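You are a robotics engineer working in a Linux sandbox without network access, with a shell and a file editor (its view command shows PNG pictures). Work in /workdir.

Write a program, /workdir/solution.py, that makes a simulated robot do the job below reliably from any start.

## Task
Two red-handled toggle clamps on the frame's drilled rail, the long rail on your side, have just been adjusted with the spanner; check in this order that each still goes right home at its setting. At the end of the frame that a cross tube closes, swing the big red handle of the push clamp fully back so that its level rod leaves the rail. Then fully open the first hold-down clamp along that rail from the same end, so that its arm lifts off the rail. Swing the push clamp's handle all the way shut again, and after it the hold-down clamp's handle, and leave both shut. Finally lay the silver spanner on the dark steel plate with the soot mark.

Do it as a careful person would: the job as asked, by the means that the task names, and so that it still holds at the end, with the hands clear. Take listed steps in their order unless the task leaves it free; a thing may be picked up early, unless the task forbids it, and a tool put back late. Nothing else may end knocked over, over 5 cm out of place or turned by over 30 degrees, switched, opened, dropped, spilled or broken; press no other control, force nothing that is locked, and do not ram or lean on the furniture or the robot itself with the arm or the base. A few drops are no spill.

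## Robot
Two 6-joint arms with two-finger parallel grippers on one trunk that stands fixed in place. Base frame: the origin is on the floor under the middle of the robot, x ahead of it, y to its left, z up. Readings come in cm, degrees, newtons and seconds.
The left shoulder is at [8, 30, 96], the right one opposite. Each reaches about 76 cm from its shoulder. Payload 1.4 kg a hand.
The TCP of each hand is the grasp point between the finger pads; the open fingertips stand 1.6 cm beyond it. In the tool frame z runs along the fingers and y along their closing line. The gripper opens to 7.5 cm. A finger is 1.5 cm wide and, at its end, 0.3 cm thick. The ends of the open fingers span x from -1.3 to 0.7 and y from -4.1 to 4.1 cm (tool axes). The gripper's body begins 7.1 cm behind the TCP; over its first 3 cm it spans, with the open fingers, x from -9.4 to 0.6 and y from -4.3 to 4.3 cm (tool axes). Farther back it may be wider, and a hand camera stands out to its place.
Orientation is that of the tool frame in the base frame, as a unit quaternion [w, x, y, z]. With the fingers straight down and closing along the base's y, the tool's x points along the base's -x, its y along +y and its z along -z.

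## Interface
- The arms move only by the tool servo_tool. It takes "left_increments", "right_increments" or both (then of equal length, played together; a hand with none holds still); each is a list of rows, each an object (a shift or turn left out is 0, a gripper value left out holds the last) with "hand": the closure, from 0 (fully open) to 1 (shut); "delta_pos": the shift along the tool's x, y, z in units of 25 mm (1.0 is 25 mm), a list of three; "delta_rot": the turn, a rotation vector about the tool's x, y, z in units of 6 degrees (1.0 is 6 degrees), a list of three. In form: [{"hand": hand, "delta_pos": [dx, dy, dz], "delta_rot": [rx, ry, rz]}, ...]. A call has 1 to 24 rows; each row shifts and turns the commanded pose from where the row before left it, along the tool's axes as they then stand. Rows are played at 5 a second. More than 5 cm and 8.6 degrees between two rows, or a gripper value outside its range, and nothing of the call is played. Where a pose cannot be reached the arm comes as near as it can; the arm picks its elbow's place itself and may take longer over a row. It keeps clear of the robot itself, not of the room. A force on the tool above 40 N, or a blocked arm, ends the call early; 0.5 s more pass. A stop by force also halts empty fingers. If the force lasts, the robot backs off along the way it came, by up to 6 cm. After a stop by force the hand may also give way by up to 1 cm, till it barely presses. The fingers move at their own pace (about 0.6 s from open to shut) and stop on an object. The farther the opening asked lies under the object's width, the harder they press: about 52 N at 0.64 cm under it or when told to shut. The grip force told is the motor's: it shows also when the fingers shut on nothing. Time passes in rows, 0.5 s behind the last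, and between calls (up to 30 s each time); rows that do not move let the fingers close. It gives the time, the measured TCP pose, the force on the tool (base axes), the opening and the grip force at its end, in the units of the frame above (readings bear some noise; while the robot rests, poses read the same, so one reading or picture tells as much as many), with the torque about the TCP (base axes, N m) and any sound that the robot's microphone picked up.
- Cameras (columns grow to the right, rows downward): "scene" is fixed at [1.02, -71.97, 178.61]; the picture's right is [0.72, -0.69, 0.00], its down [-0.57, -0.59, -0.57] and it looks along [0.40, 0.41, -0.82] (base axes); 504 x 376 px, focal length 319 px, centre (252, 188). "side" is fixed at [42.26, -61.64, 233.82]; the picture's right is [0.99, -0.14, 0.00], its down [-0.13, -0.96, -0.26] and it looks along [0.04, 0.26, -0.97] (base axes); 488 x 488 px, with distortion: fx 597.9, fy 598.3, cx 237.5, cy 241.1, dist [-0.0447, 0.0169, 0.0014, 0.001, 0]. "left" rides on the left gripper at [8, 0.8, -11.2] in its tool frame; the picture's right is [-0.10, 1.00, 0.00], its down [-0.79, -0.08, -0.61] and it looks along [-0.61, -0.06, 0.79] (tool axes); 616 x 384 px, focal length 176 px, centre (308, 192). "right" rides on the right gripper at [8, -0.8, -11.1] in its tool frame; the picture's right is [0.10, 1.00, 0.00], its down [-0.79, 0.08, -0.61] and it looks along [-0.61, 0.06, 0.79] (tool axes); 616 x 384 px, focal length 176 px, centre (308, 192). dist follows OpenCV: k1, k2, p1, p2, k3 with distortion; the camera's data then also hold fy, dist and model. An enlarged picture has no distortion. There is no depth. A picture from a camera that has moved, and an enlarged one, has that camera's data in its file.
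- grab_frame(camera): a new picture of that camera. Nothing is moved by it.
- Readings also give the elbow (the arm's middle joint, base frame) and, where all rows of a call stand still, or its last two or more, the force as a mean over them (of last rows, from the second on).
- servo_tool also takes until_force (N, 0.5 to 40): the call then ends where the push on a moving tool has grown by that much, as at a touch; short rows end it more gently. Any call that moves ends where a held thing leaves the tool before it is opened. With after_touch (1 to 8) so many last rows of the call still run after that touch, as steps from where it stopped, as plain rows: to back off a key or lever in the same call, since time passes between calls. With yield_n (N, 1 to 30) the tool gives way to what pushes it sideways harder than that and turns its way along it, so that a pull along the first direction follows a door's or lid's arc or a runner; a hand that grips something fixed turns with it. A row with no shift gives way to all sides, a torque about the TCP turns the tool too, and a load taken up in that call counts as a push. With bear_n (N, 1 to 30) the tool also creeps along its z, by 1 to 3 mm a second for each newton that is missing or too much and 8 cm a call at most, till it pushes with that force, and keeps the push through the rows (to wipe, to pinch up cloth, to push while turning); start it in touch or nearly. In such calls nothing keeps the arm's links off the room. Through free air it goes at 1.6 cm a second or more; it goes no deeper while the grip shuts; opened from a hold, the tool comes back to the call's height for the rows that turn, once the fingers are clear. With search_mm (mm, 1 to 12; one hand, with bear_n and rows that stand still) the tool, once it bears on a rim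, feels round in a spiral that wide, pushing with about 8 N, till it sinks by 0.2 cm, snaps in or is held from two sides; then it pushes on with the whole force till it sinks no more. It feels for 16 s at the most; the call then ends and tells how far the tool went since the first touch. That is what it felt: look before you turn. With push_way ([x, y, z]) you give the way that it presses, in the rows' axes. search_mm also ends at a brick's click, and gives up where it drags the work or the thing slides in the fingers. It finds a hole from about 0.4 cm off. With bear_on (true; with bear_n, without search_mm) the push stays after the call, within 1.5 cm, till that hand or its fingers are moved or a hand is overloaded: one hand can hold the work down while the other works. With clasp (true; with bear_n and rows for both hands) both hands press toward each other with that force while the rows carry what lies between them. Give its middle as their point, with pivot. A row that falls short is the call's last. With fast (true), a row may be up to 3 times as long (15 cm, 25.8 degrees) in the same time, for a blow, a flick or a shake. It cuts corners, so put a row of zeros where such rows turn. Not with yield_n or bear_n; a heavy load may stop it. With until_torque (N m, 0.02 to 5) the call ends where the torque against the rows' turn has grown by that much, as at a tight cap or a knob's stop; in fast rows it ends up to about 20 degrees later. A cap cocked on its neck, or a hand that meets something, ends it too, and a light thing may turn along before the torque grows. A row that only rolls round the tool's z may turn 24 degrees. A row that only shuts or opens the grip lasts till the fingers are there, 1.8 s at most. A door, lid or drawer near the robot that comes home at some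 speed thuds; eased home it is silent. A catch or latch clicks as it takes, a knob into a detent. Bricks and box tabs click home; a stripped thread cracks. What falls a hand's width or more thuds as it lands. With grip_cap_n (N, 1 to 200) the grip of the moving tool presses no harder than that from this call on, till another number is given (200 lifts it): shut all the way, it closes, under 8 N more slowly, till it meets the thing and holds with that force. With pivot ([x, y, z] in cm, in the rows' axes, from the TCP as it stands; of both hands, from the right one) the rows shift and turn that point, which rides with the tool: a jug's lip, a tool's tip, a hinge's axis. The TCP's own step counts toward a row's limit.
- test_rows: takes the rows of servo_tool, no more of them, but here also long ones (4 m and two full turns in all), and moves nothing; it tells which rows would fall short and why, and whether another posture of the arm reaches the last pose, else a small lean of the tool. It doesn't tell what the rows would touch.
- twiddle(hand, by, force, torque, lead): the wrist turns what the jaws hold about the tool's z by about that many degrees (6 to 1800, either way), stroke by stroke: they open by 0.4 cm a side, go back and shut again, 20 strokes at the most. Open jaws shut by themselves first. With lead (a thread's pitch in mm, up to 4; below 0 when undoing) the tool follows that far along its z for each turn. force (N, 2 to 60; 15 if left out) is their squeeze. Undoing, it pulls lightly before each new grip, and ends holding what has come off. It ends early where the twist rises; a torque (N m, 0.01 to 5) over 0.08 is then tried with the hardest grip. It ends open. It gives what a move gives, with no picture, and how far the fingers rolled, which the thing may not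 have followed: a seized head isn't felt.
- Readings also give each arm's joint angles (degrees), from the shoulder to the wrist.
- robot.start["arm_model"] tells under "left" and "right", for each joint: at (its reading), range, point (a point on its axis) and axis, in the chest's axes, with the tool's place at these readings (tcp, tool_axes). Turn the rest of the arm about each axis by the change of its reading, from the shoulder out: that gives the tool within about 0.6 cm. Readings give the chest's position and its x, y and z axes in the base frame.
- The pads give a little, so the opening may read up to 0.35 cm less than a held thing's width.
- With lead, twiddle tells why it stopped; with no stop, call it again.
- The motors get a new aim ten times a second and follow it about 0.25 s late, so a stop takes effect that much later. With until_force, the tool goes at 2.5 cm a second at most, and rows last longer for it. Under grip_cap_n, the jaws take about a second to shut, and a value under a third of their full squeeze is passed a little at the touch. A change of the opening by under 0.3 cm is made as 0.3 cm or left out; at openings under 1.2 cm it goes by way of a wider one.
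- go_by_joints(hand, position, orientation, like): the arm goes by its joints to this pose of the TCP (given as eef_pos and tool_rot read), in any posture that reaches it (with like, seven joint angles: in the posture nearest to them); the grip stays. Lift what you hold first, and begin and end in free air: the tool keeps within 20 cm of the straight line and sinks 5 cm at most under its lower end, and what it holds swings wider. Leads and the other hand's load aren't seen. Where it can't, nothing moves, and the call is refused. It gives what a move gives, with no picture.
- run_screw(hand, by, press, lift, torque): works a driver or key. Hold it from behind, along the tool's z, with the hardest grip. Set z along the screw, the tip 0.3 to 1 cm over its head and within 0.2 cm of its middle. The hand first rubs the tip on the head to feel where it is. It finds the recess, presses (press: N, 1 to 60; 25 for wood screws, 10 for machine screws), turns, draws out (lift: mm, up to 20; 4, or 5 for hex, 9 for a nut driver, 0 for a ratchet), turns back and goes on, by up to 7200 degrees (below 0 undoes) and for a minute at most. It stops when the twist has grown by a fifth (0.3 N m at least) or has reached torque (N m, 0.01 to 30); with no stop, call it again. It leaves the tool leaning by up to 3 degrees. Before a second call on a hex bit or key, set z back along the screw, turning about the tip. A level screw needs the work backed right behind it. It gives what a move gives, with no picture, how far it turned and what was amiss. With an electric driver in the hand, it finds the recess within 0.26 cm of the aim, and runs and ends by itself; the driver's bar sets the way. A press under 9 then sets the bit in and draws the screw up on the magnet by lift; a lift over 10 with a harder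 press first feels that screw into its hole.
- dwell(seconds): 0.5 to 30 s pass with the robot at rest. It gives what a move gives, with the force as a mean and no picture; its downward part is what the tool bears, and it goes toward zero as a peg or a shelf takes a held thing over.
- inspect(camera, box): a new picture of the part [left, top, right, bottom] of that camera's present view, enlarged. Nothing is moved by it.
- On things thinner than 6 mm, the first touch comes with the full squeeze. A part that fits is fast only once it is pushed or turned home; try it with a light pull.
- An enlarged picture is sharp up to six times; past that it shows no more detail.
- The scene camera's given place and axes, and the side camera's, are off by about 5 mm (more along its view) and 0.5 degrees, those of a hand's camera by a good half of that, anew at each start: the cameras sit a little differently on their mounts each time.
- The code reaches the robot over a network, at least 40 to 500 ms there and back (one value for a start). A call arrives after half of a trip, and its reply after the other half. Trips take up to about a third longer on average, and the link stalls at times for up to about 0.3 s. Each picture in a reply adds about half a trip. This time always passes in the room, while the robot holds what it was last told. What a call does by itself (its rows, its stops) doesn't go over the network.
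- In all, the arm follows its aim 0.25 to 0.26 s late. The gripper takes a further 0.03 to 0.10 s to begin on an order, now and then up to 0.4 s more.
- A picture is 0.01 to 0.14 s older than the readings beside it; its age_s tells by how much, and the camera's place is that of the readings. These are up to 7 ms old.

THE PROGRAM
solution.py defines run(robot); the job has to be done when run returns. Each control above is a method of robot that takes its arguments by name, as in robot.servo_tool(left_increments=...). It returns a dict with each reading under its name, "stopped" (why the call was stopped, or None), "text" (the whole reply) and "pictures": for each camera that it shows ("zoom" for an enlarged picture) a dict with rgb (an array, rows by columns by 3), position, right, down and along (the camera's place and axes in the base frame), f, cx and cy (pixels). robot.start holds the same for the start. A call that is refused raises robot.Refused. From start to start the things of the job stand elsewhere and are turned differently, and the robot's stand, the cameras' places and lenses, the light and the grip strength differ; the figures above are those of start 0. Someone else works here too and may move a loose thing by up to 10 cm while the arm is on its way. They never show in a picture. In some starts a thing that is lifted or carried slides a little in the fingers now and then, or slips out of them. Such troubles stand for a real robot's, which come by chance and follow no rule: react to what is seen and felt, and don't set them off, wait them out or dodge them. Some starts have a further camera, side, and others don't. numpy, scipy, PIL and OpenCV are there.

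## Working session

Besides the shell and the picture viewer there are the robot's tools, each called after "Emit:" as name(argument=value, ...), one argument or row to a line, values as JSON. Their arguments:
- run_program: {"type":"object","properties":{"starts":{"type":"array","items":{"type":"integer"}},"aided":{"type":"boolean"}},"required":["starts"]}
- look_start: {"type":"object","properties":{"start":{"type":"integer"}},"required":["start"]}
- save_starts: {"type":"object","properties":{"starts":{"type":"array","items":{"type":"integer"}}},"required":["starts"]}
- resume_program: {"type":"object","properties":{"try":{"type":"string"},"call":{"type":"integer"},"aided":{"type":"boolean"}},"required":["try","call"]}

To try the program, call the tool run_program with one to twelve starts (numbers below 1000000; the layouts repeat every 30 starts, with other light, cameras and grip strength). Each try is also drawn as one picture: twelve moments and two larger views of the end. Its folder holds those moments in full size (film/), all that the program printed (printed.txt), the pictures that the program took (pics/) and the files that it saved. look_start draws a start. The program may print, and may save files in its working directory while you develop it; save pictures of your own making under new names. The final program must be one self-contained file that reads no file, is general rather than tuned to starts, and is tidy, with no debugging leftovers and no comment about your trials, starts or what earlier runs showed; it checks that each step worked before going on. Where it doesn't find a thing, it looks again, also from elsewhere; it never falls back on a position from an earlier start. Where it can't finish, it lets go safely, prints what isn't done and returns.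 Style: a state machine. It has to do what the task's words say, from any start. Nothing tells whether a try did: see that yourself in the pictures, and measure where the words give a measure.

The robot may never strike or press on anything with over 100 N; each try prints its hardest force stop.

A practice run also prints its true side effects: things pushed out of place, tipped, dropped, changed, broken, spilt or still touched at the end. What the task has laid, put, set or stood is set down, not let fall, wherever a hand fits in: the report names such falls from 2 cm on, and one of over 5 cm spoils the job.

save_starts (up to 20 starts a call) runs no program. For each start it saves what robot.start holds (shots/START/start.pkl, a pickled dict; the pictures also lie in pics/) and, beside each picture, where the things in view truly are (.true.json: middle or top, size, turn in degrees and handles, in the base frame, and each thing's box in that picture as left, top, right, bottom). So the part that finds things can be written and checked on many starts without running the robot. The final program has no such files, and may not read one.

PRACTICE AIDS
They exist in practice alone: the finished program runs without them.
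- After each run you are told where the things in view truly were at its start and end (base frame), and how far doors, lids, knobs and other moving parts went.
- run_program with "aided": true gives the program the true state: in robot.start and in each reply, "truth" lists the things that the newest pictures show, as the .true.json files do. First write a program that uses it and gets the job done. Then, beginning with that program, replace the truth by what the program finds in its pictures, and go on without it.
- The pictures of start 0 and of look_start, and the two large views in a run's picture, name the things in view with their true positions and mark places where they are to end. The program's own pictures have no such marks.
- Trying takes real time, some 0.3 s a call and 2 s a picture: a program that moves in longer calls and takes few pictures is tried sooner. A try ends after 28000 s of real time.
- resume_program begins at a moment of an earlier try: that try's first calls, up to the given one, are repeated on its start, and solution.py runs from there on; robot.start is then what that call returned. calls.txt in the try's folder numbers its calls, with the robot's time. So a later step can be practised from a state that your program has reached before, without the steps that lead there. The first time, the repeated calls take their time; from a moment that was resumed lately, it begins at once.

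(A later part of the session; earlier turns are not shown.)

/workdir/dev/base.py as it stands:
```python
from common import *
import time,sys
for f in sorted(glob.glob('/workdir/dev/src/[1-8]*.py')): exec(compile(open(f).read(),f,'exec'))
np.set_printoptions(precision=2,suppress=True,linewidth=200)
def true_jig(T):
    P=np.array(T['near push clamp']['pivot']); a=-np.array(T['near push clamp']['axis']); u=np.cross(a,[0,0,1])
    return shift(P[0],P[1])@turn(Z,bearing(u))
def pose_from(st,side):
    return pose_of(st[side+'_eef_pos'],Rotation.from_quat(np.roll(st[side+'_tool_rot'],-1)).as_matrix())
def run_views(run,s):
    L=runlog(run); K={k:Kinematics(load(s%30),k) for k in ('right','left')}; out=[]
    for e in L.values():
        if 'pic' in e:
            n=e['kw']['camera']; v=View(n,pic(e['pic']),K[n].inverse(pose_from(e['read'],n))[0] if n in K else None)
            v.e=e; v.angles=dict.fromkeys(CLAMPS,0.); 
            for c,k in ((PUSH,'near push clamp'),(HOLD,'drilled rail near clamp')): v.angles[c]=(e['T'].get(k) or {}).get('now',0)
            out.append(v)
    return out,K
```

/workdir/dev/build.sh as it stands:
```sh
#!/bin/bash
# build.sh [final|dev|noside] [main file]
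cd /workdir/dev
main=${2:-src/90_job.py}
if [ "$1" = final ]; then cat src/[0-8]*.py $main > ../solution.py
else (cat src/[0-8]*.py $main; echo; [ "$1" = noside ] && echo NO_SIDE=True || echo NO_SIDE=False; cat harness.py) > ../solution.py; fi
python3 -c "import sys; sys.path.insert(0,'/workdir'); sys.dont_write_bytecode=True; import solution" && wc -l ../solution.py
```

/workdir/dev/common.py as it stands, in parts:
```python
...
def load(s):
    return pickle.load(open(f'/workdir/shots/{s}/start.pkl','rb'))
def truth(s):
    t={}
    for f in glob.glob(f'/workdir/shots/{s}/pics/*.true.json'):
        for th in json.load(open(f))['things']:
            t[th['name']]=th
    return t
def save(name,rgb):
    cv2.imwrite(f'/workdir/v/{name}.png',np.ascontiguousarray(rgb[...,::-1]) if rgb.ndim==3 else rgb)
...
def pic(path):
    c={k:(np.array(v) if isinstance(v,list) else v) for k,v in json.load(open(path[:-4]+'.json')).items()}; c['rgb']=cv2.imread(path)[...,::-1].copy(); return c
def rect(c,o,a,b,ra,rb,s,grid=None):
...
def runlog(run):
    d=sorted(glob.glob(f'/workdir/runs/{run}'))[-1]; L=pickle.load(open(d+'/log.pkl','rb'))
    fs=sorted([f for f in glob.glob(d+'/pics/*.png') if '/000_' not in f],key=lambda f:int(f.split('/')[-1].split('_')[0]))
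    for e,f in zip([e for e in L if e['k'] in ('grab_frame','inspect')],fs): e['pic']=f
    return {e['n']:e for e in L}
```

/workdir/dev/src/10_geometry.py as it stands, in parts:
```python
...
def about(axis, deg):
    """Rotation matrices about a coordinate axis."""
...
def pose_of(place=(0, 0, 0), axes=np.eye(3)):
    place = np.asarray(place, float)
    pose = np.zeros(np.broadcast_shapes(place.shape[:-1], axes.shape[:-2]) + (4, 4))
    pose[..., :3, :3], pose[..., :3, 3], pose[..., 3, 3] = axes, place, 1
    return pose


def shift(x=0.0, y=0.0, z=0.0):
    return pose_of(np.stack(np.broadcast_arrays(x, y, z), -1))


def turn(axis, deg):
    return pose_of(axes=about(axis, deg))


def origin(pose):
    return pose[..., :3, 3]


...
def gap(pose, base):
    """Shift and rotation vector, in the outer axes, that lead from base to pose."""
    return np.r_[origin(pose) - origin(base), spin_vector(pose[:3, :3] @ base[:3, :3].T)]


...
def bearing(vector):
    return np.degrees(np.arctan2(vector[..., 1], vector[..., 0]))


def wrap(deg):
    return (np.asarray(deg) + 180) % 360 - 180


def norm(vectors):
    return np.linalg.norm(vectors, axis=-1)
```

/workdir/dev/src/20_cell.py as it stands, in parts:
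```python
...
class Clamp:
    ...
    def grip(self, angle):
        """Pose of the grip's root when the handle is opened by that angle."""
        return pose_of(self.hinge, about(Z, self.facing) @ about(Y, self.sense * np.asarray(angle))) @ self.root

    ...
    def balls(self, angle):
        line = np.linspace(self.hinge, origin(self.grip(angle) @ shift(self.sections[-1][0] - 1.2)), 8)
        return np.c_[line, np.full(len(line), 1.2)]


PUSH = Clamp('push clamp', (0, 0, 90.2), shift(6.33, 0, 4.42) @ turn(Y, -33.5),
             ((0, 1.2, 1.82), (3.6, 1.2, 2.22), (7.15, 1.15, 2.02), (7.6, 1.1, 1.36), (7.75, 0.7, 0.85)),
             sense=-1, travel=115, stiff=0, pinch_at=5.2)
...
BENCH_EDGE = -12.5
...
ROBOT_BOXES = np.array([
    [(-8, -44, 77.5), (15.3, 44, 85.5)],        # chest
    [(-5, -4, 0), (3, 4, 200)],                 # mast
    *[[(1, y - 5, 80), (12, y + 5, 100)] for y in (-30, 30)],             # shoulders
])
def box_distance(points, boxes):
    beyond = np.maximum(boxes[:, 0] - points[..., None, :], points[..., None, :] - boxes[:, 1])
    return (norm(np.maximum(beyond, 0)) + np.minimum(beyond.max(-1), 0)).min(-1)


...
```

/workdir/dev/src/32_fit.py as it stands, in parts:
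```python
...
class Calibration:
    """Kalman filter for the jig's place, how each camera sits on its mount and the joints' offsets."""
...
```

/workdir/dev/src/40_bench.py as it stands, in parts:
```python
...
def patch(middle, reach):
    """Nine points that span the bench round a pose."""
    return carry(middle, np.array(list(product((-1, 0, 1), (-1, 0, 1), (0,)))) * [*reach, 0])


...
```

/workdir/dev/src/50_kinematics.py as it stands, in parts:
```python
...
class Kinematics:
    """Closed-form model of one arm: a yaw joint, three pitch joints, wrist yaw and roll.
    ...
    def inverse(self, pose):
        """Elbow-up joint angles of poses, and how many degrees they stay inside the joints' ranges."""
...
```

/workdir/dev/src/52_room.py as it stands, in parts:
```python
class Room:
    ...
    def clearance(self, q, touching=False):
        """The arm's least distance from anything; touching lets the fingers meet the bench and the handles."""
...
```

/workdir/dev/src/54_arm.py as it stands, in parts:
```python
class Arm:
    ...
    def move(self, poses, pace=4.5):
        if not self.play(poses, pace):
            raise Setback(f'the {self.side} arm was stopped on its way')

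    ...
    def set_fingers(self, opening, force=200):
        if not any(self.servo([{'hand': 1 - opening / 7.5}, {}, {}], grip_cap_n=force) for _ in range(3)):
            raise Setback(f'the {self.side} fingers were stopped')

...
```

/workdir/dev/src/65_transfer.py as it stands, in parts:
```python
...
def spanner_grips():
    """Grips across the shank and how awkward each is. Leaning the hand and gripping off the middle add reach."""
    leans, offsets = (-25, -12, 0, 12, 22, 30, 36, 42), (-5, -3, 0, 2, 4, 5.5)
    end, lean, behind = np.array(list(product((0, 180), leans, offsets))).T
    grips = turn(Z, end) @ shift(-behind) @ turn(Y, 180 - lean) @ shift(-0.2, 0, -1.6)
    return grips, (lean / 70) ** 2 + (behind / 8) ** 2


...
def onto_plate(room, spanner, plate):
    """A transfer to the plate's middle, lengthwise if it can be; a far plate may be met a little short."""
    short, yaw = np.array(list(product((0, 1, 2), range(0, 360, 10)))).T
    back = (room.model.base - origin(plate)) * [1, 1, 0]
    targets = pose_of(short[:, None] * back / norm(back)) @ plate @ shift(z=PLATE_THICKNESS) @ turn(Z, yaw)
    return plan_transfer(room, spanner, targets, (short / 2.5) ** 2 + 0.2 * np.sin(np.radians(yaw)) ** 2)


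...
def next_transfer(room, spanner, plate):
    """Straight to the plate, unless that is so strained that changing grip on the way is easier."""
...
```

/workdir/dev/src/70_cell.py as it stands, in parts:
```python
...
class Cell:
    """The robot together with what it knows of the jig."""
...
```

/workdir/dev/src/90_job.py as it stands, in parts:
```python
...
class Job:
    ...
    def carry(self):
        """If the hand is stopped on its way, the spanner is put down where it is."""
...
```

View /workdir/runs/020_start18/film.png

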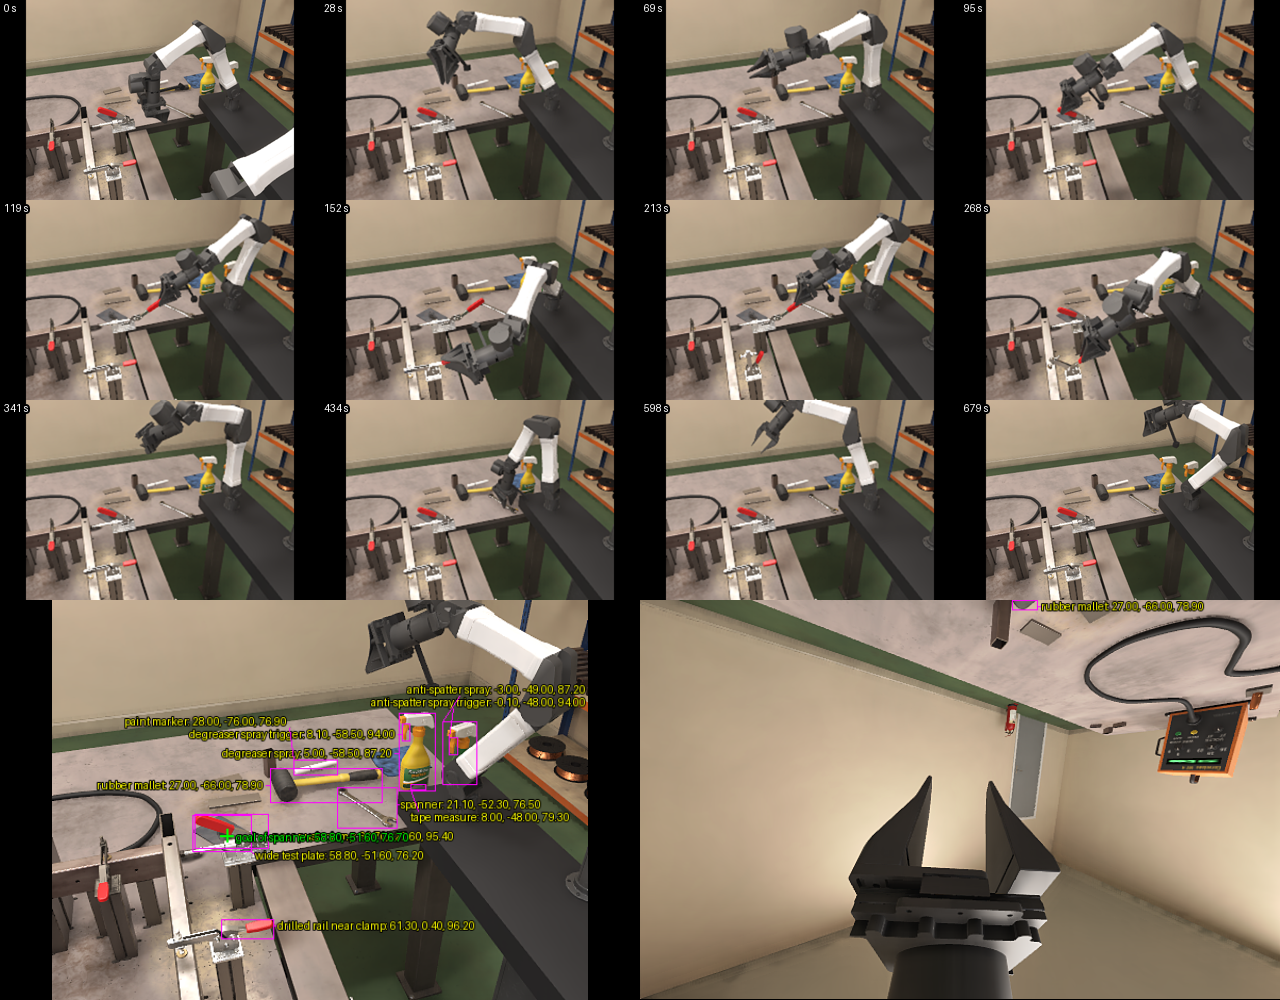

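```bash
cd /workdir/dev; python3 - <<'E'
from base import *
for run,s,a,b in(('020_start24',24,42,63),('020_start18',18,41,66)):
    L=runlog(run); K=Kinematics(load(s),'right'); J=true_jig(truth(s)); print([l for l in open(f'../runs/{run}/printed.txt') if ' cal ' in l])
    for n in range(a,b):
        e=L[n]; p=pose_from(e['read'],'right'); t=e['T']['near push clamp']['now']; g=J@PUSH.grip(t)@shift(5.2)
        print(n,round(t,1),origin(np.linalg.inv(g)@p).round(1),'pitch',np.degrees(np.arcsin(-p[2,2])).round(1),e['read']['right_joint angles'][1:5],e['read']['right_wrist_force'],e['read']['right_wrist_torque'][1])
E
```

```text
['[29] t69 cal right [ 53.08 -28.19  -0.2 ] [-0.3 -0.1  0.5  0.1 -0.1  0.  -0.6 -0.   1.   1.   0.6  0.5]\n']
42 -0.0 [ 1.  -0.1  0.6] pitch 28.0 [28.7, 0.0, 87.5, 1.7] [-4.9, 0.1, 0.4] -0.13
43 1.4 [ 1.1 -0.1  0.8] pitch 27.4 [27.7, 0.0, 88.4, 1.3] [11.4, -0.7, -2.7] -0.18
44 5.1 [ 1.2 -0.1  0.7] pitch 27.5 [26.2, 0.0, 88.9, 2.4] [8.6, -0.1, -3.3] -0.33
45 9.9 [ 1.3 -0.1  0.8] pitch 27.3 [24.1, 0.0, 90.0, 3.3] [7.2, -0.4, -2.9] -0.39
46 15.8 [ 1.4 -0.   0.8] pitch 27.2 [21.2, 0.0, 91.8, 4.2] [4.9, -0.3, -3.7] -0.35
47 21.6 [ 1.4 -0.1  0.7] pitch 27.2 [18.4, 0.0, 93.6, 5.2] [7.8, 0.7, -1.2] -0.25
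48 27.3 [1.5 0.  0.7] pitch 26.9 [15.5, 0.0, 96.1, 5.3] [8.6, 0.0, -2.1] -0.27
49 33.2 [ 1.5 -0.1  0.7] pitch 27.1 [12.5, 0.0, 98.4, 6.2] [7.5, -0.4, -1.6] -0.37
50 39.2 [ 1.6 -0.   0.7] pitch 26.8 [9.2, 0.0, 101.3, 6.3] [8.1, -0.1, 0.6] -0.32
51 45.5 [ 1.6 -0.   0.6] pitch 26.8 [5.9, 0.0, 104.4, 6.5] [7.6, 0.4, -0.3] -0.3
52 51.5 [ 1.7 -0.   0.6] pitch 26.8 [2.6, 0.0, 107.5, 6.6] [10.6, 0.3, 1.1] -0.4
53 57.6 [ 1.7 -0.1  0.5] pitch 26.5 [-0.7, 0.0, 111.2, 6.0] [7.6, 0.1, 2.4] -0.32
54 63.6 [ 1.7 -0.1  0.5] pitch 26.7 [-3.9, 0.0, 114.5, 5.9] [6.8, 0.6, 3.5] -0.39
55 69.4 [ 1.7 -0.   0.4] pitch 26.5 [-6.9, 0.0, 118.0, 5.5] [5.1, 0.8, 6.0] -0.4
56 74.5 [ 1.7 -0.1  0.4] pitch 26.2 [-9.7, 0.0, 121.4, 4.5] [5.6, 0.4, 6.4] -0.35
57 79.2 [ 1.7 -0.   0.4] pitch 26.0 [-12.1, 0.0, 124.6, 3.5] [0.7, -0.6, 6.4] -0.4
58 82.9 [ 1.7 -0.1  0.5] pitch 25.6 [-14.1, 0.0, 127.6, 2.1] [1.8, 0.5, 8.3] -0.46
59 85.7 [ 1.7 -0.1  0.5] pitch 25.2 [-15.6, 0.0, 129.8, 1.0] [0.2, 0.8, 9.4] -0.43
60 87.5 [ 1.7 -0.1  0.5] pitch 25.0 [-16.5, 0.0, 131.2, 0.3] [-0.9, 0.5, 8.3] -0.47
61 88.8 [ 1.7 -0.1  0.5] pitch 24.7 [-17.2, 0.0, 132.3, -0.4] [-0.6, 0.9, 10.5] -0.43
62 90.1 [ 1.7 -0.1  0.5] pitch 24.5 [-17.8, 0.0, 133.3, -1.0] [-1.7, 1.4, 9.8] -0.43
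['[31] t77 cal right [ 53.92 -27.66   0.55] [-0.  -0.1 -0.1 -0.4 -0.4 -0.3 -0.2  0.4 -0.2 -0.8 -1.5 -4.2]\n']
41 -0.0 [ 0.5 -0.1 -0.1] pitch 30.2 [30.0, 0.0, 85.8, 4.4] [-5.6, 0.1, -0.3] 0.0
42 -0.0 [ 0.5  0.  -0.1] pitch 30.2 [30.1, 0.0, 85.8, 4.4] [-0.5, -0.2, 0.6] 0.01
43 -0.0 [ 0.5  0.1 -0.1] pitch 30.2 [30.1, 0.0, 85.8, 4.4] [1.3, 0.3, 0.4] 0.01
44 -0.0 [ 0.4  0.  -0.2] pitch 30.5 [30.1, 0.0, 85.9, 4.7] [0.9, -0.6, 1.0] -0.03
45 -0.0 [ 0.2  0.  -0.3] pitch 30.8 [30.1, 0.0, 86.1, 4.7] [2.1, 0.0, 1.1] 0.14
46 0.7 [ 0.2  0.2 -0.1] pitch 30.6 [29.6, 0.0, 86.3, 4.9] [10.3, 0.7, -3.7] -0.19
47 3.9 [ 0.3  0.1 -0.1] pitch 30.1 [28.1, 0.0, 87.4, 4.7] [9.2, 0.8, -3.4] -0.27
48 8.1 [ 0.3  0.2 -0. ] pitch 30.5 [26.5, 0.0, 87.8, 6.3] [6.1, 0.2, -3.3] -0.36
49 13.5 [ 0.3  0.2 -0. ] pitch 30.5 [24.1, 0.0, 89.1, 7.5] [5.9, 0.6, -3.0] -0.3
50 19.0 [0.2 0.2 0.1] pitch 30.3 [21.3, 0.0, 91.3, 7.6] [6.0, 0.9, -2.4] -0.26
51 24.7 [0.2 0.2 0.1] pitch 30.1 [18.5, 0.0, 93.5, 8.2] [9.6, -0.8, -2.4] -0.21
52 30.7 [0.2 0.2 0.2] pitch 30.0 [15.5, 0.0, 96.1, 8.5] [1.1, 0.7, -3.8] -0.37
53 37.0 [0.2 0.1 0.3] pitch 30.1 [12.2, 0.0, 99.0, 8.9] [9.6, 0.1, -0.5] -0.27
54 43.8 [0.1 0.1 0.4] pitch 30.0 [8.7, 0.0, 102.2, 9.2] [7.7, 1.0, -0.7] -0.3
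55 50.9 [0.1 0.1 0.4] pitch 30.1 [5.0, 0.0, 105.9, 9.2] [7.0, 0.8, 1.4] -0.3
56 57.4 [0.1 0.  0.5] pitch 30.0 [1.6, 0.0, 109.8, 8.7] [7.2, 1.1, 0.4] -0.38
57 64.5 [0.2 0.1 0.6] pitch 30.1 [-2.0, 0.0, 113.8, 8.4] [4.6, -0.7, 2.6] -0.39
58 71.4 [0.2 0.  0.8] pitch 30.1 [-5.5, 0.0, 118.0, 7.6] [5.3, 0.6, 4.1] -0.41
59 78.0 [0.2 0.  0.9] pitch 30.1 [-8.6, 0.0, 122.0, 6.8] [3.9, 0.2, 5.2] -0.4
60 84.1 [ 0.3 -0.1  0.9] pitch 30.1 [-11.2, 0.0, 125.6, 5.9] [2.4, 0.8, 7.6] -0.46
61 89.5 [ 0.3 -0.1  1. ] pitch 29.8 [-13.6, 0.0, 129.4, 4.1] [-0.6, 0.9, 7.9] -0.46
62 95.4 [ 0.3 -0.   1. ] pitch 30.1 [-15.6, 0.0, 132.8, 3.0] [-1.1, -0.3, 10.3] -0.51
63 107.7 [ 0.3 -0.1  1.2] pitch 33.5 [-17.1, 0.0, 136.7, 4.1] [-7.4, 1.1, 11.3] -0.5
64 115.0 [ 0.2 -0.1  1.5] pitch 31.9 [-18.7, 0.0, 143.1, -2.4] [-6.9, 0.9, 15.1] 0.01
65 115.0 [ 0.2 -0.1  1.5] pitch 31.4 [-18.8, 0.0, 143.7, -3.4] [-9.7, 0.5, 15.8] -0.03
```

```bash
cd /workdir/dev; cat > probe.py <<'E'
import pickle
def run(robot):
    cell=Cell(robot); arm=cell.arms[0]
    arm.set_fingers(4.5)
    arm.move([shift(z=15)@arm.pose]); arm.move([shift(-10,-18)@arm.pose])
    rng=np.random.default_rng(0); G,_=spanner_grips(); out=[]
    while len(out)<700:
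        p=shift(rng.uniform(12,34),rng.uniform(-60,-36),76)@turn(Z,rng.uniform(0,360))@G[rng.integers(len(G))]
        q,room=arm.model.inverse(p); b=arm.model.balls(q)[5:]; c=(box_distance(b[:,:3],ROBOT_BOXES)-b[:,3]).min()
        if room<3 or not -2<c<4: continue
        rows=[]; last=arm.commanded
        for t in (shift(z=12)@p,p):
            s=gap(t,last); rows.append({'delta_pos':(last[:3,:3].T@s[:3]/2.5).tolist(),'delta_rot':(last[:3,:3].T@s[3:]/6).tolist()}); last=t
        r=robot.test_rows(right_increments=rows); out.append((p,q,c,r['text']))
        if len(out)<6: print(round(c,1),{k:v for k,v in r.items() if k!='pictures'})
    pickle.dump(out,open('probe.pkl','wb'))
E
./build.sh final probe.py; cat tt.py
```

```text
1240 ../solution.py
from base import *
class R:
    def __init__(s,st): s.start=st
def P(t,z): return shift(*t['centre'][:2],z)@turn(Z,t['yaw'])
def desc(room,t,pl):
    if t is None: return 'NONE'
    g=t.grip; lean=np.degrees(np.arccos(-g[2,2]))*np.sign(-g[2,0]); tip=origin(g@shift(.2,0,1.6)); q,r=room.model.inverse(t.way@g)
    pts=carry(t.way[2:],SPANNER_SPINE); free=np.minimum(room.distance(pts),box_distance(pts,ROBOT_BOXES)).min()
    return f'c{t.cost:.2f} lean {lean:.0f} off {abs(tip[0]):.0f} short {norm(origin(t.way[-1]-pl)):.0f} skew {abs(wrap(2*(bearing(t.way[-1][:3,0])-bearing(pl[:3,0]))))/2:.0f} turn {wrap(np.diff(bearing(t.way[:,:3,0]))).sum():.0f} room {r.min():.0f} clr {room.clearance(q,True).min():.1f} sp {free:.1f} draw {norm(origin(t.way[1]-t.way[0])):.0f}'
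t0=time.time()
for s in range(30):
    T=truth(s); c=Cell(R(load(s))); c.calibration=Calibration(true_jig(T),[],{}); c.arms[1].joints=np.array([0,-35,110,45,0,0.]); room=c.room(c.arms[0])
    sp,pl=P(T['spanner'],76),P(T['wide test plate'],76.4); t=onto_plate(room,sp,pl); o=desc(room,t,pl)
    if t is None or t.cost>1.6:
        m=onto_open_bench(room,sp,pl); o+='\n     via '+desc(room,m,pl)+' | '+desc(room,onto_plate(room,m.way[-1],pl),pl)
    print(s,o)
print(time.time()-t0)
```

Emit:
run_program(
  starts=[0],
  aided=true,
)

```text
start 0: the program ran to its end; ended at 54 s after 703 calls; force stops 0; side effects: none; picture: runs/021_start0/film.png
truly, at the start (base frame, cm): near push clamp middle [65.7, -32.6, 95.4], turned to -0.0 degrees (shut 0.0, open 115.0); drilled rail near clamp middle [66.3, -4.6, 96.2], turned to -0.0 degrees (shut 0.0, open 62.0); spanner middle [22.7, -53.3, 76.4], turned 79.0 degrees; wide test plate middle [67.5, -46.3, 76.2], turned -32.0 degrees; far push clamp middle [65.7, 19.8, 95.4], turned to -0.0 degrees (shut 0.0, open 115.0); near push clamp plunger middle [68.4, -32.6, 91.2], slid to 0.04 (shut 0.0, open 3.0); far push clamp plunger middle [68.4, 19.8, 91.2], slid to 0.04 (shut 0.0, open 3.0); drilled rail far clamp middle [66.3, 45.6, 96.2], turned to -0.0 degrees (shut 0.0, open 62.0); tape measure middle [13.0, -53.0, 79.3], turned 30.0 degrees; drilled steel rail middle [76.6, 40.5, 91.0], turned 0.0 degrees; drilled rail far clamp bar middle [75.4, 45.6, 96.7], turned to 0.0 degrees (shut 0.0, open 90.0); rubber mallet middle [32.0, -71.0, 78.9], turned 0.0 degrees; drilled rail near clamp bar middle [75.1, -4.6, 96.2], turned to 0.0 degrees (shut 0.0, open 90.0)
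truly, at the end (base frame, cm): near push clamp middle [65.7, -32.6, 95.4], turned to -0.0 degrees (shut 0.0, open 115.0); drilled rail near clamp middle [66.3, -4.6, 96.2], turned to -0.0 degrees (shut 0.0, open 62.0); spanner middle [22.7, -53.3, 76.4], turned 79.0 degrees; wide test plate middle [67.5, -46.3, 76.2], turned -32.0 degrees; far push clamp middle [65.7, 19.8, 95.4], turned to -0.0 degrees (shut 0.0, open 115.0); far push clamp plunger middle [68.4, 19.8, 91.2], slid to 0.04 (shut 0.0, open 3.0); drilled rail far clamp middle [66.3, 45.6, 96.2], turned to -0.0 degrees (shut 0.0, open 62.0); tape measure middle [13.0, -53.0, 79.3], turned 30.0 degrees; degreaser spray middle [10.0, -63.5, 87.2], turned -180.0 degrees; rubber mallet middle [32.0, -71.0, 78.9], turned 0.0 degrees; anti-spatter spray middle [2.0, -54.0, 87.2], turned -160.0 degrees; drilled steel rail middle [76.6, 40.5, 91.0], turned 0.0 degrees; drilled rail far clamp bar middle [75.4, 45.6, 96.7], turned to 0.0 degrees (shut 0.0, open 90.0); near push clamp plunger middle [68.4, -32.6, 91.2], slid to 0.04 (shut 0.0, open 3.0); paint marker middle [33.0, -81.0, 76.9], turned 10.0 degrees; square tube stub middle [46.5, -82.0, 80.0], turned 12.0 degrees
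truly, parts that move: near push clamp turns from 0 (shut) to 115 (open) degrees: -0 at the start, -0 to -0 on the way, -0 at the end; drilled rail near clamp turns from 0 (shut) to 62 (open) degrees: -0 at the start, -0 to -0 on the way, -0 at the end; far push clamp turns from 0 (shut) to 115 (open) degrees: -0 at the start, -0 to -0 on the way, -0 at the end; near push clamp plunger slides from 0 (shut) to 30 (open) mm: 0.4 at the start, 0.4 to 0.4 on the way, 0.4 at the end; far push clamp plunger slides from 0 (shut) to 30 (open) mm: 0.4 at the start, 0.4 to 0.4 on the way, 0.4 at the end; drilled rail far clamp turns from 0 (shut) to 62 (open) degrees: -0 at the start, -0 to -0 on the way, -0 at the end; drilled rail far clamp bar turns from 0 (shut) to 90 (open) degrees: 0 at the start, 0 to 0 on the way, 0 at the end; drilled rail near clamp bar turns from 0 (shut) to 90 (open) degrees: 0 at the start, 0 to 0 on the way, 0 at the end
: [0.0, -1.0, 0.0], 'pivot': [58.2, -32.6, 90.2], 'now': -0.0, 'shut_open': [0.0, 115.0]}, {'name': 'drilled rail near clamp', 'centre': [66.3, -4.6, 96.2], 'handles': [[64.5, -4.6, 96.2]], 'moves': 'turns', 'axis': [0.0, 1.0, 0.0], 'pivot': [69.1, -4.6, 95.6], 'now': -0.0, 'shut_open': [0.0, 62.0]}, {'name': 'spanner', 'centre': [22.7, -53.3, 76.4], 'size': [21.5, 3.9, 1.1], 'yaw': 79.0, 'tilt': 1, 'foot_top_z': [75.7, 77.2], 'handles': [[22.8, -53.3, 76.4]]}, {'name': 'wide test plate', 'centre': [67.5, -46.3, 76.2], 'size': [15.0, 9.0, 0.4], 'yaw': -32.0, 'tilt': 0, 'foot_top_z': [76.0, 76.4]}, {'name': 'far push clamp', 'centre': [65.7, 19.8, 95.4], 'handles': [[68.4, 19.8, 97.3]], 'moves': 'turns', 'axis': [0.0, -1.0, 0.0], 'pivot': [58.2, 19.8, 90.2], 'now': -0.0, 'shut_open': [0.0, 115.0]}, {'name': 'far push clamp plunger',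 'centre': [68.4, 19.8, 91.2], 'moves': 'slides', 'axis': [-1.0, 0.0, 0.0], 'now': 0.04, 'shut_open': [0.0, 3.0]}, {'name': 'drilled rail far clamp', 'centre': [66.3, 45.6, 96.2], 'handles': [[64.5, 45.6, 96.2]], 'moves': 'turns', 'axis': [0.0, 1.0, 0.0], 'pivot': [69.1, 45.6, 95.6], 'now': -0.0, 'shut_open': [0.0, 62.0]}, {'name': 'tape measure', 'centre': [13.0, -53.0, 79.3], 'size': [7.2, 3.2, 6.7], 'yaw': 30.0, 'tilt': 1, 'foot_top_z': [76.0, 82.7]}, {'name': 'degreaser spray', 'centre': [10.0, -63.5, 87.2], 'size': [9.9, 5.2, 22.5], 'yaw': -180.0, 'tilt': 0, 'foot_top_z': [76.0, 98.5]}, {'name': 'rubber mallet', 'centre': [32.0, -71.0, 78.9], 'size': [31.9, 10.1, 5.8], 'yaw': 0.0, 'tilt': 0, 'foot_top_z': [76.0, 81.8], 'handles': [[22.0, -71.0, 77.5]]}, {'name': 'anti-spatter spray', 'centre': [2.0, -54.0, 87.2], 'size': [9.9, 5.2, 22.5], 'yaw': -160.0, 'tilt': 0, 'foot_top_z': [76.0, 98.5]}, {'name': 'drilled steel rail', 'centre': [76.6, 40.5, 91.0], 'size': [3.0, 151.1, 6.0], 'yaw': 0.0, 'tilt': 0, 'foot_top_z': [88.0, 94.0]}, {'name': 'drilled rail far clamp bar', 'centre': [75.4, 45.6, 96.7], 'moves': 'turns', 'axis': [0.0, -1.0, 0.0], 'pivot': [71.5, 45.6, 96.0], 'now': 0.0, 'shut_open': [0.0, 90.0]}, {'name': 'near push clamp plunger', 'centre': [68.4, -32.6, 91.2], 'moves': 'slides', 'axis': [-1.0, 0.0, 0.0], 'now': 0.04, 'shut_open': [0.0, 3.0]}, {'name': 'paint marker', 'centre': [33.0, -81.0, 76.9], 'size': [13.5, 2.0, 1.8], 'yaw': 10.0, 'tilt': 0, 'foot_top_z': [76.0, 77.8]}, {'name': 'square tube stub', 'centre': [46.5, -82.0, 80.0], 'size': [3.0, 3.0, 8.0], 'yaw': 12.0, 'tilt': 0, 'foot_top_z': [76.0, 84.0]}]}
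```

```bash
cd /workdir/dev; ./build.sh final; python3 - <<'E'
from base import *
O=pickle.load(open('../runs/021_start0/probe.pkl','rb')); K=Kinematics(load(0),'right')
import re
print(Counter(re.sub(r'[\d.]+','#',o[3][:200]) for o in O).most_common(4))
bad=np.array(["body" in o[3] for o in O]); c=np.array([o[2] for o in O]); q=np.array([o[1] for o in O])
for lo in np.arange(-2,4,.5): m=(c>=lo)&(c<lo+.5); print(lo,m.sum(),bad[m].sum())
B=K.balls(q)[:,5:]
for i in np.where(bad&(c>1.5))[0][:25]:
    d=np.array([box_distance(B[i,:,:3],ROBOT_BOXES[k:k+1])-B[i,:,3] for k in range(4)]); k,j=np.unravel_index(d.argmin(),d.shape); print(c[i].round(1),k,j,q[i].round(),origin(O[i][0]).round(1))
E
```

```text
1392 ../solution.py
[('every row is in reach', 508), ("right hand would fall short: row # (row #: the arm would meet the robot's body; short by # cm and # degrees; no clear posture reaches the last pose from here; it does with the tool turned by [-#", 83), ("right hand would fall short: row # (row #: the arm would meet the robot's body; short by # cm and # degrees; no clear posture reaches the last pose from here; it does with the tool turned by [#,", 44), ("right hand would fall short: row # (row #: the arm would meet the robot's body; short by # cm and # degrees; no clear posture reaches the last pose from here; it does with the tool turned by [#", 29)]
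-2.0 74 62
-1.5 47 40
-1.0 38 19
-0.5 42 21
0.0 72 27
0.5 57 14
1.0 56 2
1.5 43 0
2.0 61 0
2.5 71 0
3.0 63 0
3.5 76 0
```

```bash
cd /workdir/dev; cat > tm.py <<'E'
from base import *
from multiprocessing import Pool
class R:
    def __init__(s,st): s.start=st
def P(t,z): return shift(*t['centre'][:2],z)@turn(Z,t['yaw'])
T0=truth(0); J0=true_jig(T0)
OB=[(np.linalg.inv(J0)@P(dict(centre=c,yaw=y),76),s) for c,y,s in (((13,-53),30,(7.2,3.2)),((10,-63.5),0,(9.9,5.2)),((2,-54),-160,(9.9,5.2)),((32,-71),0,(31.9,3.5)),((45,-71),0,(5.8,10.1)),((59,-71),-3,(14,4)))]
def free(J,pts,extra=[]):
    for p,s in [(J@p,s) for p,s in OB]+extra:
        l=carry(np.linalg.inv(p),pts)[:,:2]
        if (np.abs(l)<np.array(s)/2+1.5).all(1).any(): return False
    return True
def job(a):
    s,k,what=a; rng=np.random.default_rng(s*100+k); T=truth(s); J=true_jig(T)
    c=Cell(R(load(s))); c.calibration=Calibration(J,[],{}); c.arms[1].joints=np.array([30,-35,110,45,0,0.]); room=c.room(c.arms[0])
    while True:
        sp,pl=P(T['spanner'],76),P(T['wide test plate'],76)
        d=pose_of(rng.uniform(4,10)*about(Z,rng.uniform(0,360))[:,0]); r=turn(Z,rng.uniform(-25,25))
        if what=='sp': sp=d@sp@r
        if what=='pl': pl=d@pl@r
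        if what=='no': break
        if max(origin(np.linalg.inv(J)@p)[1] for p in(sp,pl))<BENCH_EDGE-3 and free(J,carry(sp,np.linspace((-10,0,0),(10,0,0),21)),[(pl,(15,9))]) and (what=='sp' or free(J,patch(pl,(6.5,3.5)))): break
    try:
        t=next_transfer(room,sp,pl); cost=t.cost; two=norm(origin(t.way[-1]-pl))>5; u=onto_plate(room,t.way[-1],pl) if two else t
        clr=room.clearance(room.model.inverse(t.way@t.grip)[0],True).min(); short=norm(origin(u.way[-1]-pl)[:2])
    except Setback: cost,two,clr,short=9,0,0,0
    return s,cost,two,clr,short,*origin(sp)[:2],bearing(sp[:3,0]),*origin(pl)[:2]
if __name__=='__main__':
  for what,n in [a.split(':') for a in sys.argv[1:]]:
    A=np.array(Pool(2).map(job,[(s,k,what) for s in range(30) for k in range(int(n))]),float); np.save(f'tm_{what}.npy',A)
    print(what,len(A),'fail',(A[:,1]==9).sum(),'two',A[:,2].sum(),'clr<1.2',((A[:,3]<1.2)&(A[:,1]<9)).sum(),'short',np.bincount(A[:,4].round().astype(int)))
    print(A[(A[:,3]<1.2)|(A[:,4]>1.5)].round(1)[:40])
E
export OMP_NUM_THREADS=1 OPENBLAS_NUM_THREADS=1; time python3 tm.py no:1 sp:6 pl:2
```

```text
no 30 fail 0 two 5.0 clr<1.2 1 short [28  1  1]
[[   5.     1.6    0.     2.2    2.    58.3  -22.3 -119.    75.    -8.8]
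 [  25.     1.1    0.     0.3    0.    19.   -42.7  122.    39.2  -46.1]]
Still running in the background as job /tmp/bash_jobs.1000/96604d95949b (pid 4758).
```

```bash
cat /tmp/bash_jobs.1000/96604d95949b/stdout; top -bn1 | head -12; kill -- -$(cat /tmp/bash_jobs.1000/96604d95949b/pid)
```

```text
no 30 fail 0 two 5.0 clr<1.2 1 short [28  1  1]
[[   5.     1.6    0.     2.2    2.    58.3  -22.3 -119.    75.    -8.8]
 [  25.     1.1    0.     0.3    0.    19.   -42.7  122.    39.2  -46.1]]
top - 11:13:15 up  2:36,  0 users,  load average: 2.00, 2.00, 1.64
Tasks: 85 total, 3 running, 82 sleep, 0 d-sleep, 0 stopped, 0 zombie
%Cpu(s): 97.6 us,  2.4 sy,  0.0 ni,  0.0 id,  0.0 wa,  0.0 hi,  0.0 si,  0.0 st 
MiB Mem :   3984.7 total,   3642.7 free,    403.1 used,    126.0 buff/cache     
MiB Swap:      0.0 total,      0.0 free,      0.0 used.   3581.7 avail Mem 

  PID USER      PR  NI    VIRT    RES    SHR S  %CPU  %MEM     TIME+ COMMAND
 4767 agent     20   0  570752  80484  16932 R  99.2   2.0  18:47.40 python3.13
 4768 agent     20   0  608868 118920  16996 R  99.2   2.9  18:47.44 python3.13
    1 root      10 -10   66036  13452   9888 S   0.0   0.3   0:41.02 process_a+
    2 root      20   0       0      0      0 S   0.0   0.0   0:00.00 kthreadd
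    3 root      20   0       0      0      0 S   0.0   0.0   0:00.00 pool_work+
```

```bash
cd /workdir/dev; sed -i 's/if max(origin(np.linalg.inv(J)@p)\[1\] for p in(sp,pl))<BENCH_EDGE-3/if origin(np.linalg.inv(J)@(sp if what=="sp" else pl))[1]<BENCH_EDGE-3/; s/while True:/for _ in range(500):/' tm.py; export OMP_NUM_THREADS=1 OPENBLAS_NUM_THREADS=1; time timeout 550 python3 tm.py sp:5 pl:2
```

```text
sp 150 fail 7 two 30.0 clr<1.2 14 short [131  19]
[[   0.     9.     0.     0.     0.    19.   -56.    90.4   67.5  -46.3]
 [   2.     9.     0.     0.     0.    41.   -58.7 -162.1   56.8  -47.6]
 [   3.     1.1    0.     0.8    0.    22.3  -50.7  -72.    57.6  -52.6]
 [   3.     1.8    0.     0.4    0.    27.5  -56.   -41.1   57.6  -52.6]
 [   4.     1.7    0.     0.3    0.    17.   -56.1  -90.1   45.   -52. ]
 [   4.     3.     0.     0.4    1.    15.4  -51.  -123.8   45.   -52. ]
 [   5.     9.     0.     0.     0.    62.8  -28.2 -111.7   75.    -8.8]
 [   5.     9.     0.     0.     0.    66.   -25.7 -113.6   75.    -8.8]
 [  11.     1.     0.     1.     0.    19.2  -48.6 -135.4   56.4  -59.8]
 [  12.     2.2    0.     0.4    1.    27.3  -57.  -165.5   61.   -41.4]
 [  13.     1.5    0.     0.1    1.    25.3  -50.4  -28.3   55.9  -54.8]
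 [  21.     1.5    0.     0.9    0.    59.4  -36.6  -25.7   73.3  -19.9]
 [  21.     1.3    0.     0.6    0.    58.7  -33.9    3.1   73.3  -19.9]
 [  21.     1.2    0.     0.9    0.    59.5  -33.8    3.4   73.3  -19.9]
 [  25.     9.     0.     0.     0.    11.1  -40.3  134.6   39.2  -46.1]
 [  25.     3.9    0.     0.5    0.    12.6  -41.   118.6   39.2  -46.1]
 [  25.     1.3    0.     0.4    0.    19.6  -48.   128.5   39.2  -46.1]
 [  25.     3.5    0.     1.1    0.    12.8  -41.7  142.4   39.2  -46.1]
 [  26.     9.     0.     0.     0.    52.7  -40.1  132.5   75.   -13.3]
 [  27.     2.8    0.     0.5    0.    21.   -51.    83.1   62.7  -51.4]
 [  28.     9.     0.     0.     0.    43.2  -57.9 -169.3   67.4  -51.4]]
pl 60 fail 1 two 16.0 clr<1.2 3 short [48 10  2]
[[  12.     1.1    0.     1.1    1.    30.8  -54.4 -166.    61.4  -46.5]
 [  21.     0.3    1.     2.6    2.    53.9  -34.8  -14.    79.1  -19.1]
 [  23.     2.3    0.     2.4    2.    28.2  -48.2 -107.    74.8  -56.9]
 [  25.     1.1    0.     0.3    0.    19.   -42.7  122.    47.6  -43.4]
 [  25.     1.1    0.     0.3    0.    19.   -42.7  122.    40.   -39.3]
 [  26.     9.     0.     0.     0.    53.7  -35.7  127.    84.3  -13.9]]
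real	6m23.218s
user	11m7.573s
sys	0m29.325s
```

```bash
cd /workdir/dev; python3 - <<'E'
from base import *
for k in('rubber mallet','tape measure','degreaser spray','anti-spatter spray','long flat bar','square tube stub','paint marker'):
    A=[]
    for s in range(30):
        T=truth(s)
        if k in T: J=true_jig(T); A.append([*carry(np.linalg.inv(J),np.array([T[k]['centre']]))[0],wrap(T[k]['yaw']-bearing(J[:3,0]))]); sz=T[k]['size']
    A=np.array(A); print(k,len(A),A.min(0),A.max(0),sz)
print(sorted({k for s in range(30) for k in truth(s)}))
T=truth(0);J=true_jig(T)
D=pickle.load(open('det.pkl','rb')); e=[e for e in D['018_start7'] if e['name']=='side'][0]; c=pic(e['pic']); J=e['jig']
c.update(position=origin(e['pose']),right=e['pose'][:3,0],down=e['pose'][:3,1],along=e['pose'][:3,2])
save('g',rect(c,origin(J)+[0,0,78],J[:3,0],J[:3,1],(-60,30),(-52,-5),13,5))
E
```

```text
rubber mallet 28 [-26.2  -38.47  78.9    0.  ] [-26.16 -38.4   78.9    0.  ] [31.9, 10.1, 5.8]
tape measure 27 [-45.7 -22.9  79.3  -6. ] [-45.18 -20.4   79.3   30.  ] [7.2, 3.2, 6.7]
degreaser spray 12 [ -48.22  -30.97   87.2  -180.  ] [ -48.2  -30.9   87.2 -180. ] [9.9, 5.2, 22.5]
anti-spatter spray 6 [ -56.21  -23.     87.2  -160.  ] [-56.2 -21.4  87.2 178. ] [9.9, 5.2, 22.5]
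long flat bar 19 [  0.8 -38.4  76.3  -3. ] [  0.8 -38.4  76.3  -3. ] [14.0, 4.0, 0.6]
square tube stub 1 [-11.7 -49.4  80.   12. ] [-11.7 -49.4  80.   12. ] [3.0, 3.0, 8.0]
paint marker 2 [-25.2 -48.4  76.9  10. ] [-25.2 -48.4  76.9  10. ] [13.5, 2.0, 1.8]
['anti-spatter spray', 'anti-spatter spray trigger', 'cross tube clamp', 'cross tube clamp bar', 'degreaser spray', 'degreaser spray trigger', 'drilled rail far clamp', 'drilled rail far clamp bar', 'drilled rail near clamp', 'drilled rail near clamp bar', 'drilled steel rail', 'end tube clamp', 'end tube clamp bar', 'far push clamp', 'far push clamp plunger', 'long flat bar', 'near push clamp', 'near push clamp plunger', 'paint marker', 'plain cross tube', 'rubber mallet', 'shop rag', 'spanner', 'square tube stub', 'tape measure', 'wide test plate']
```

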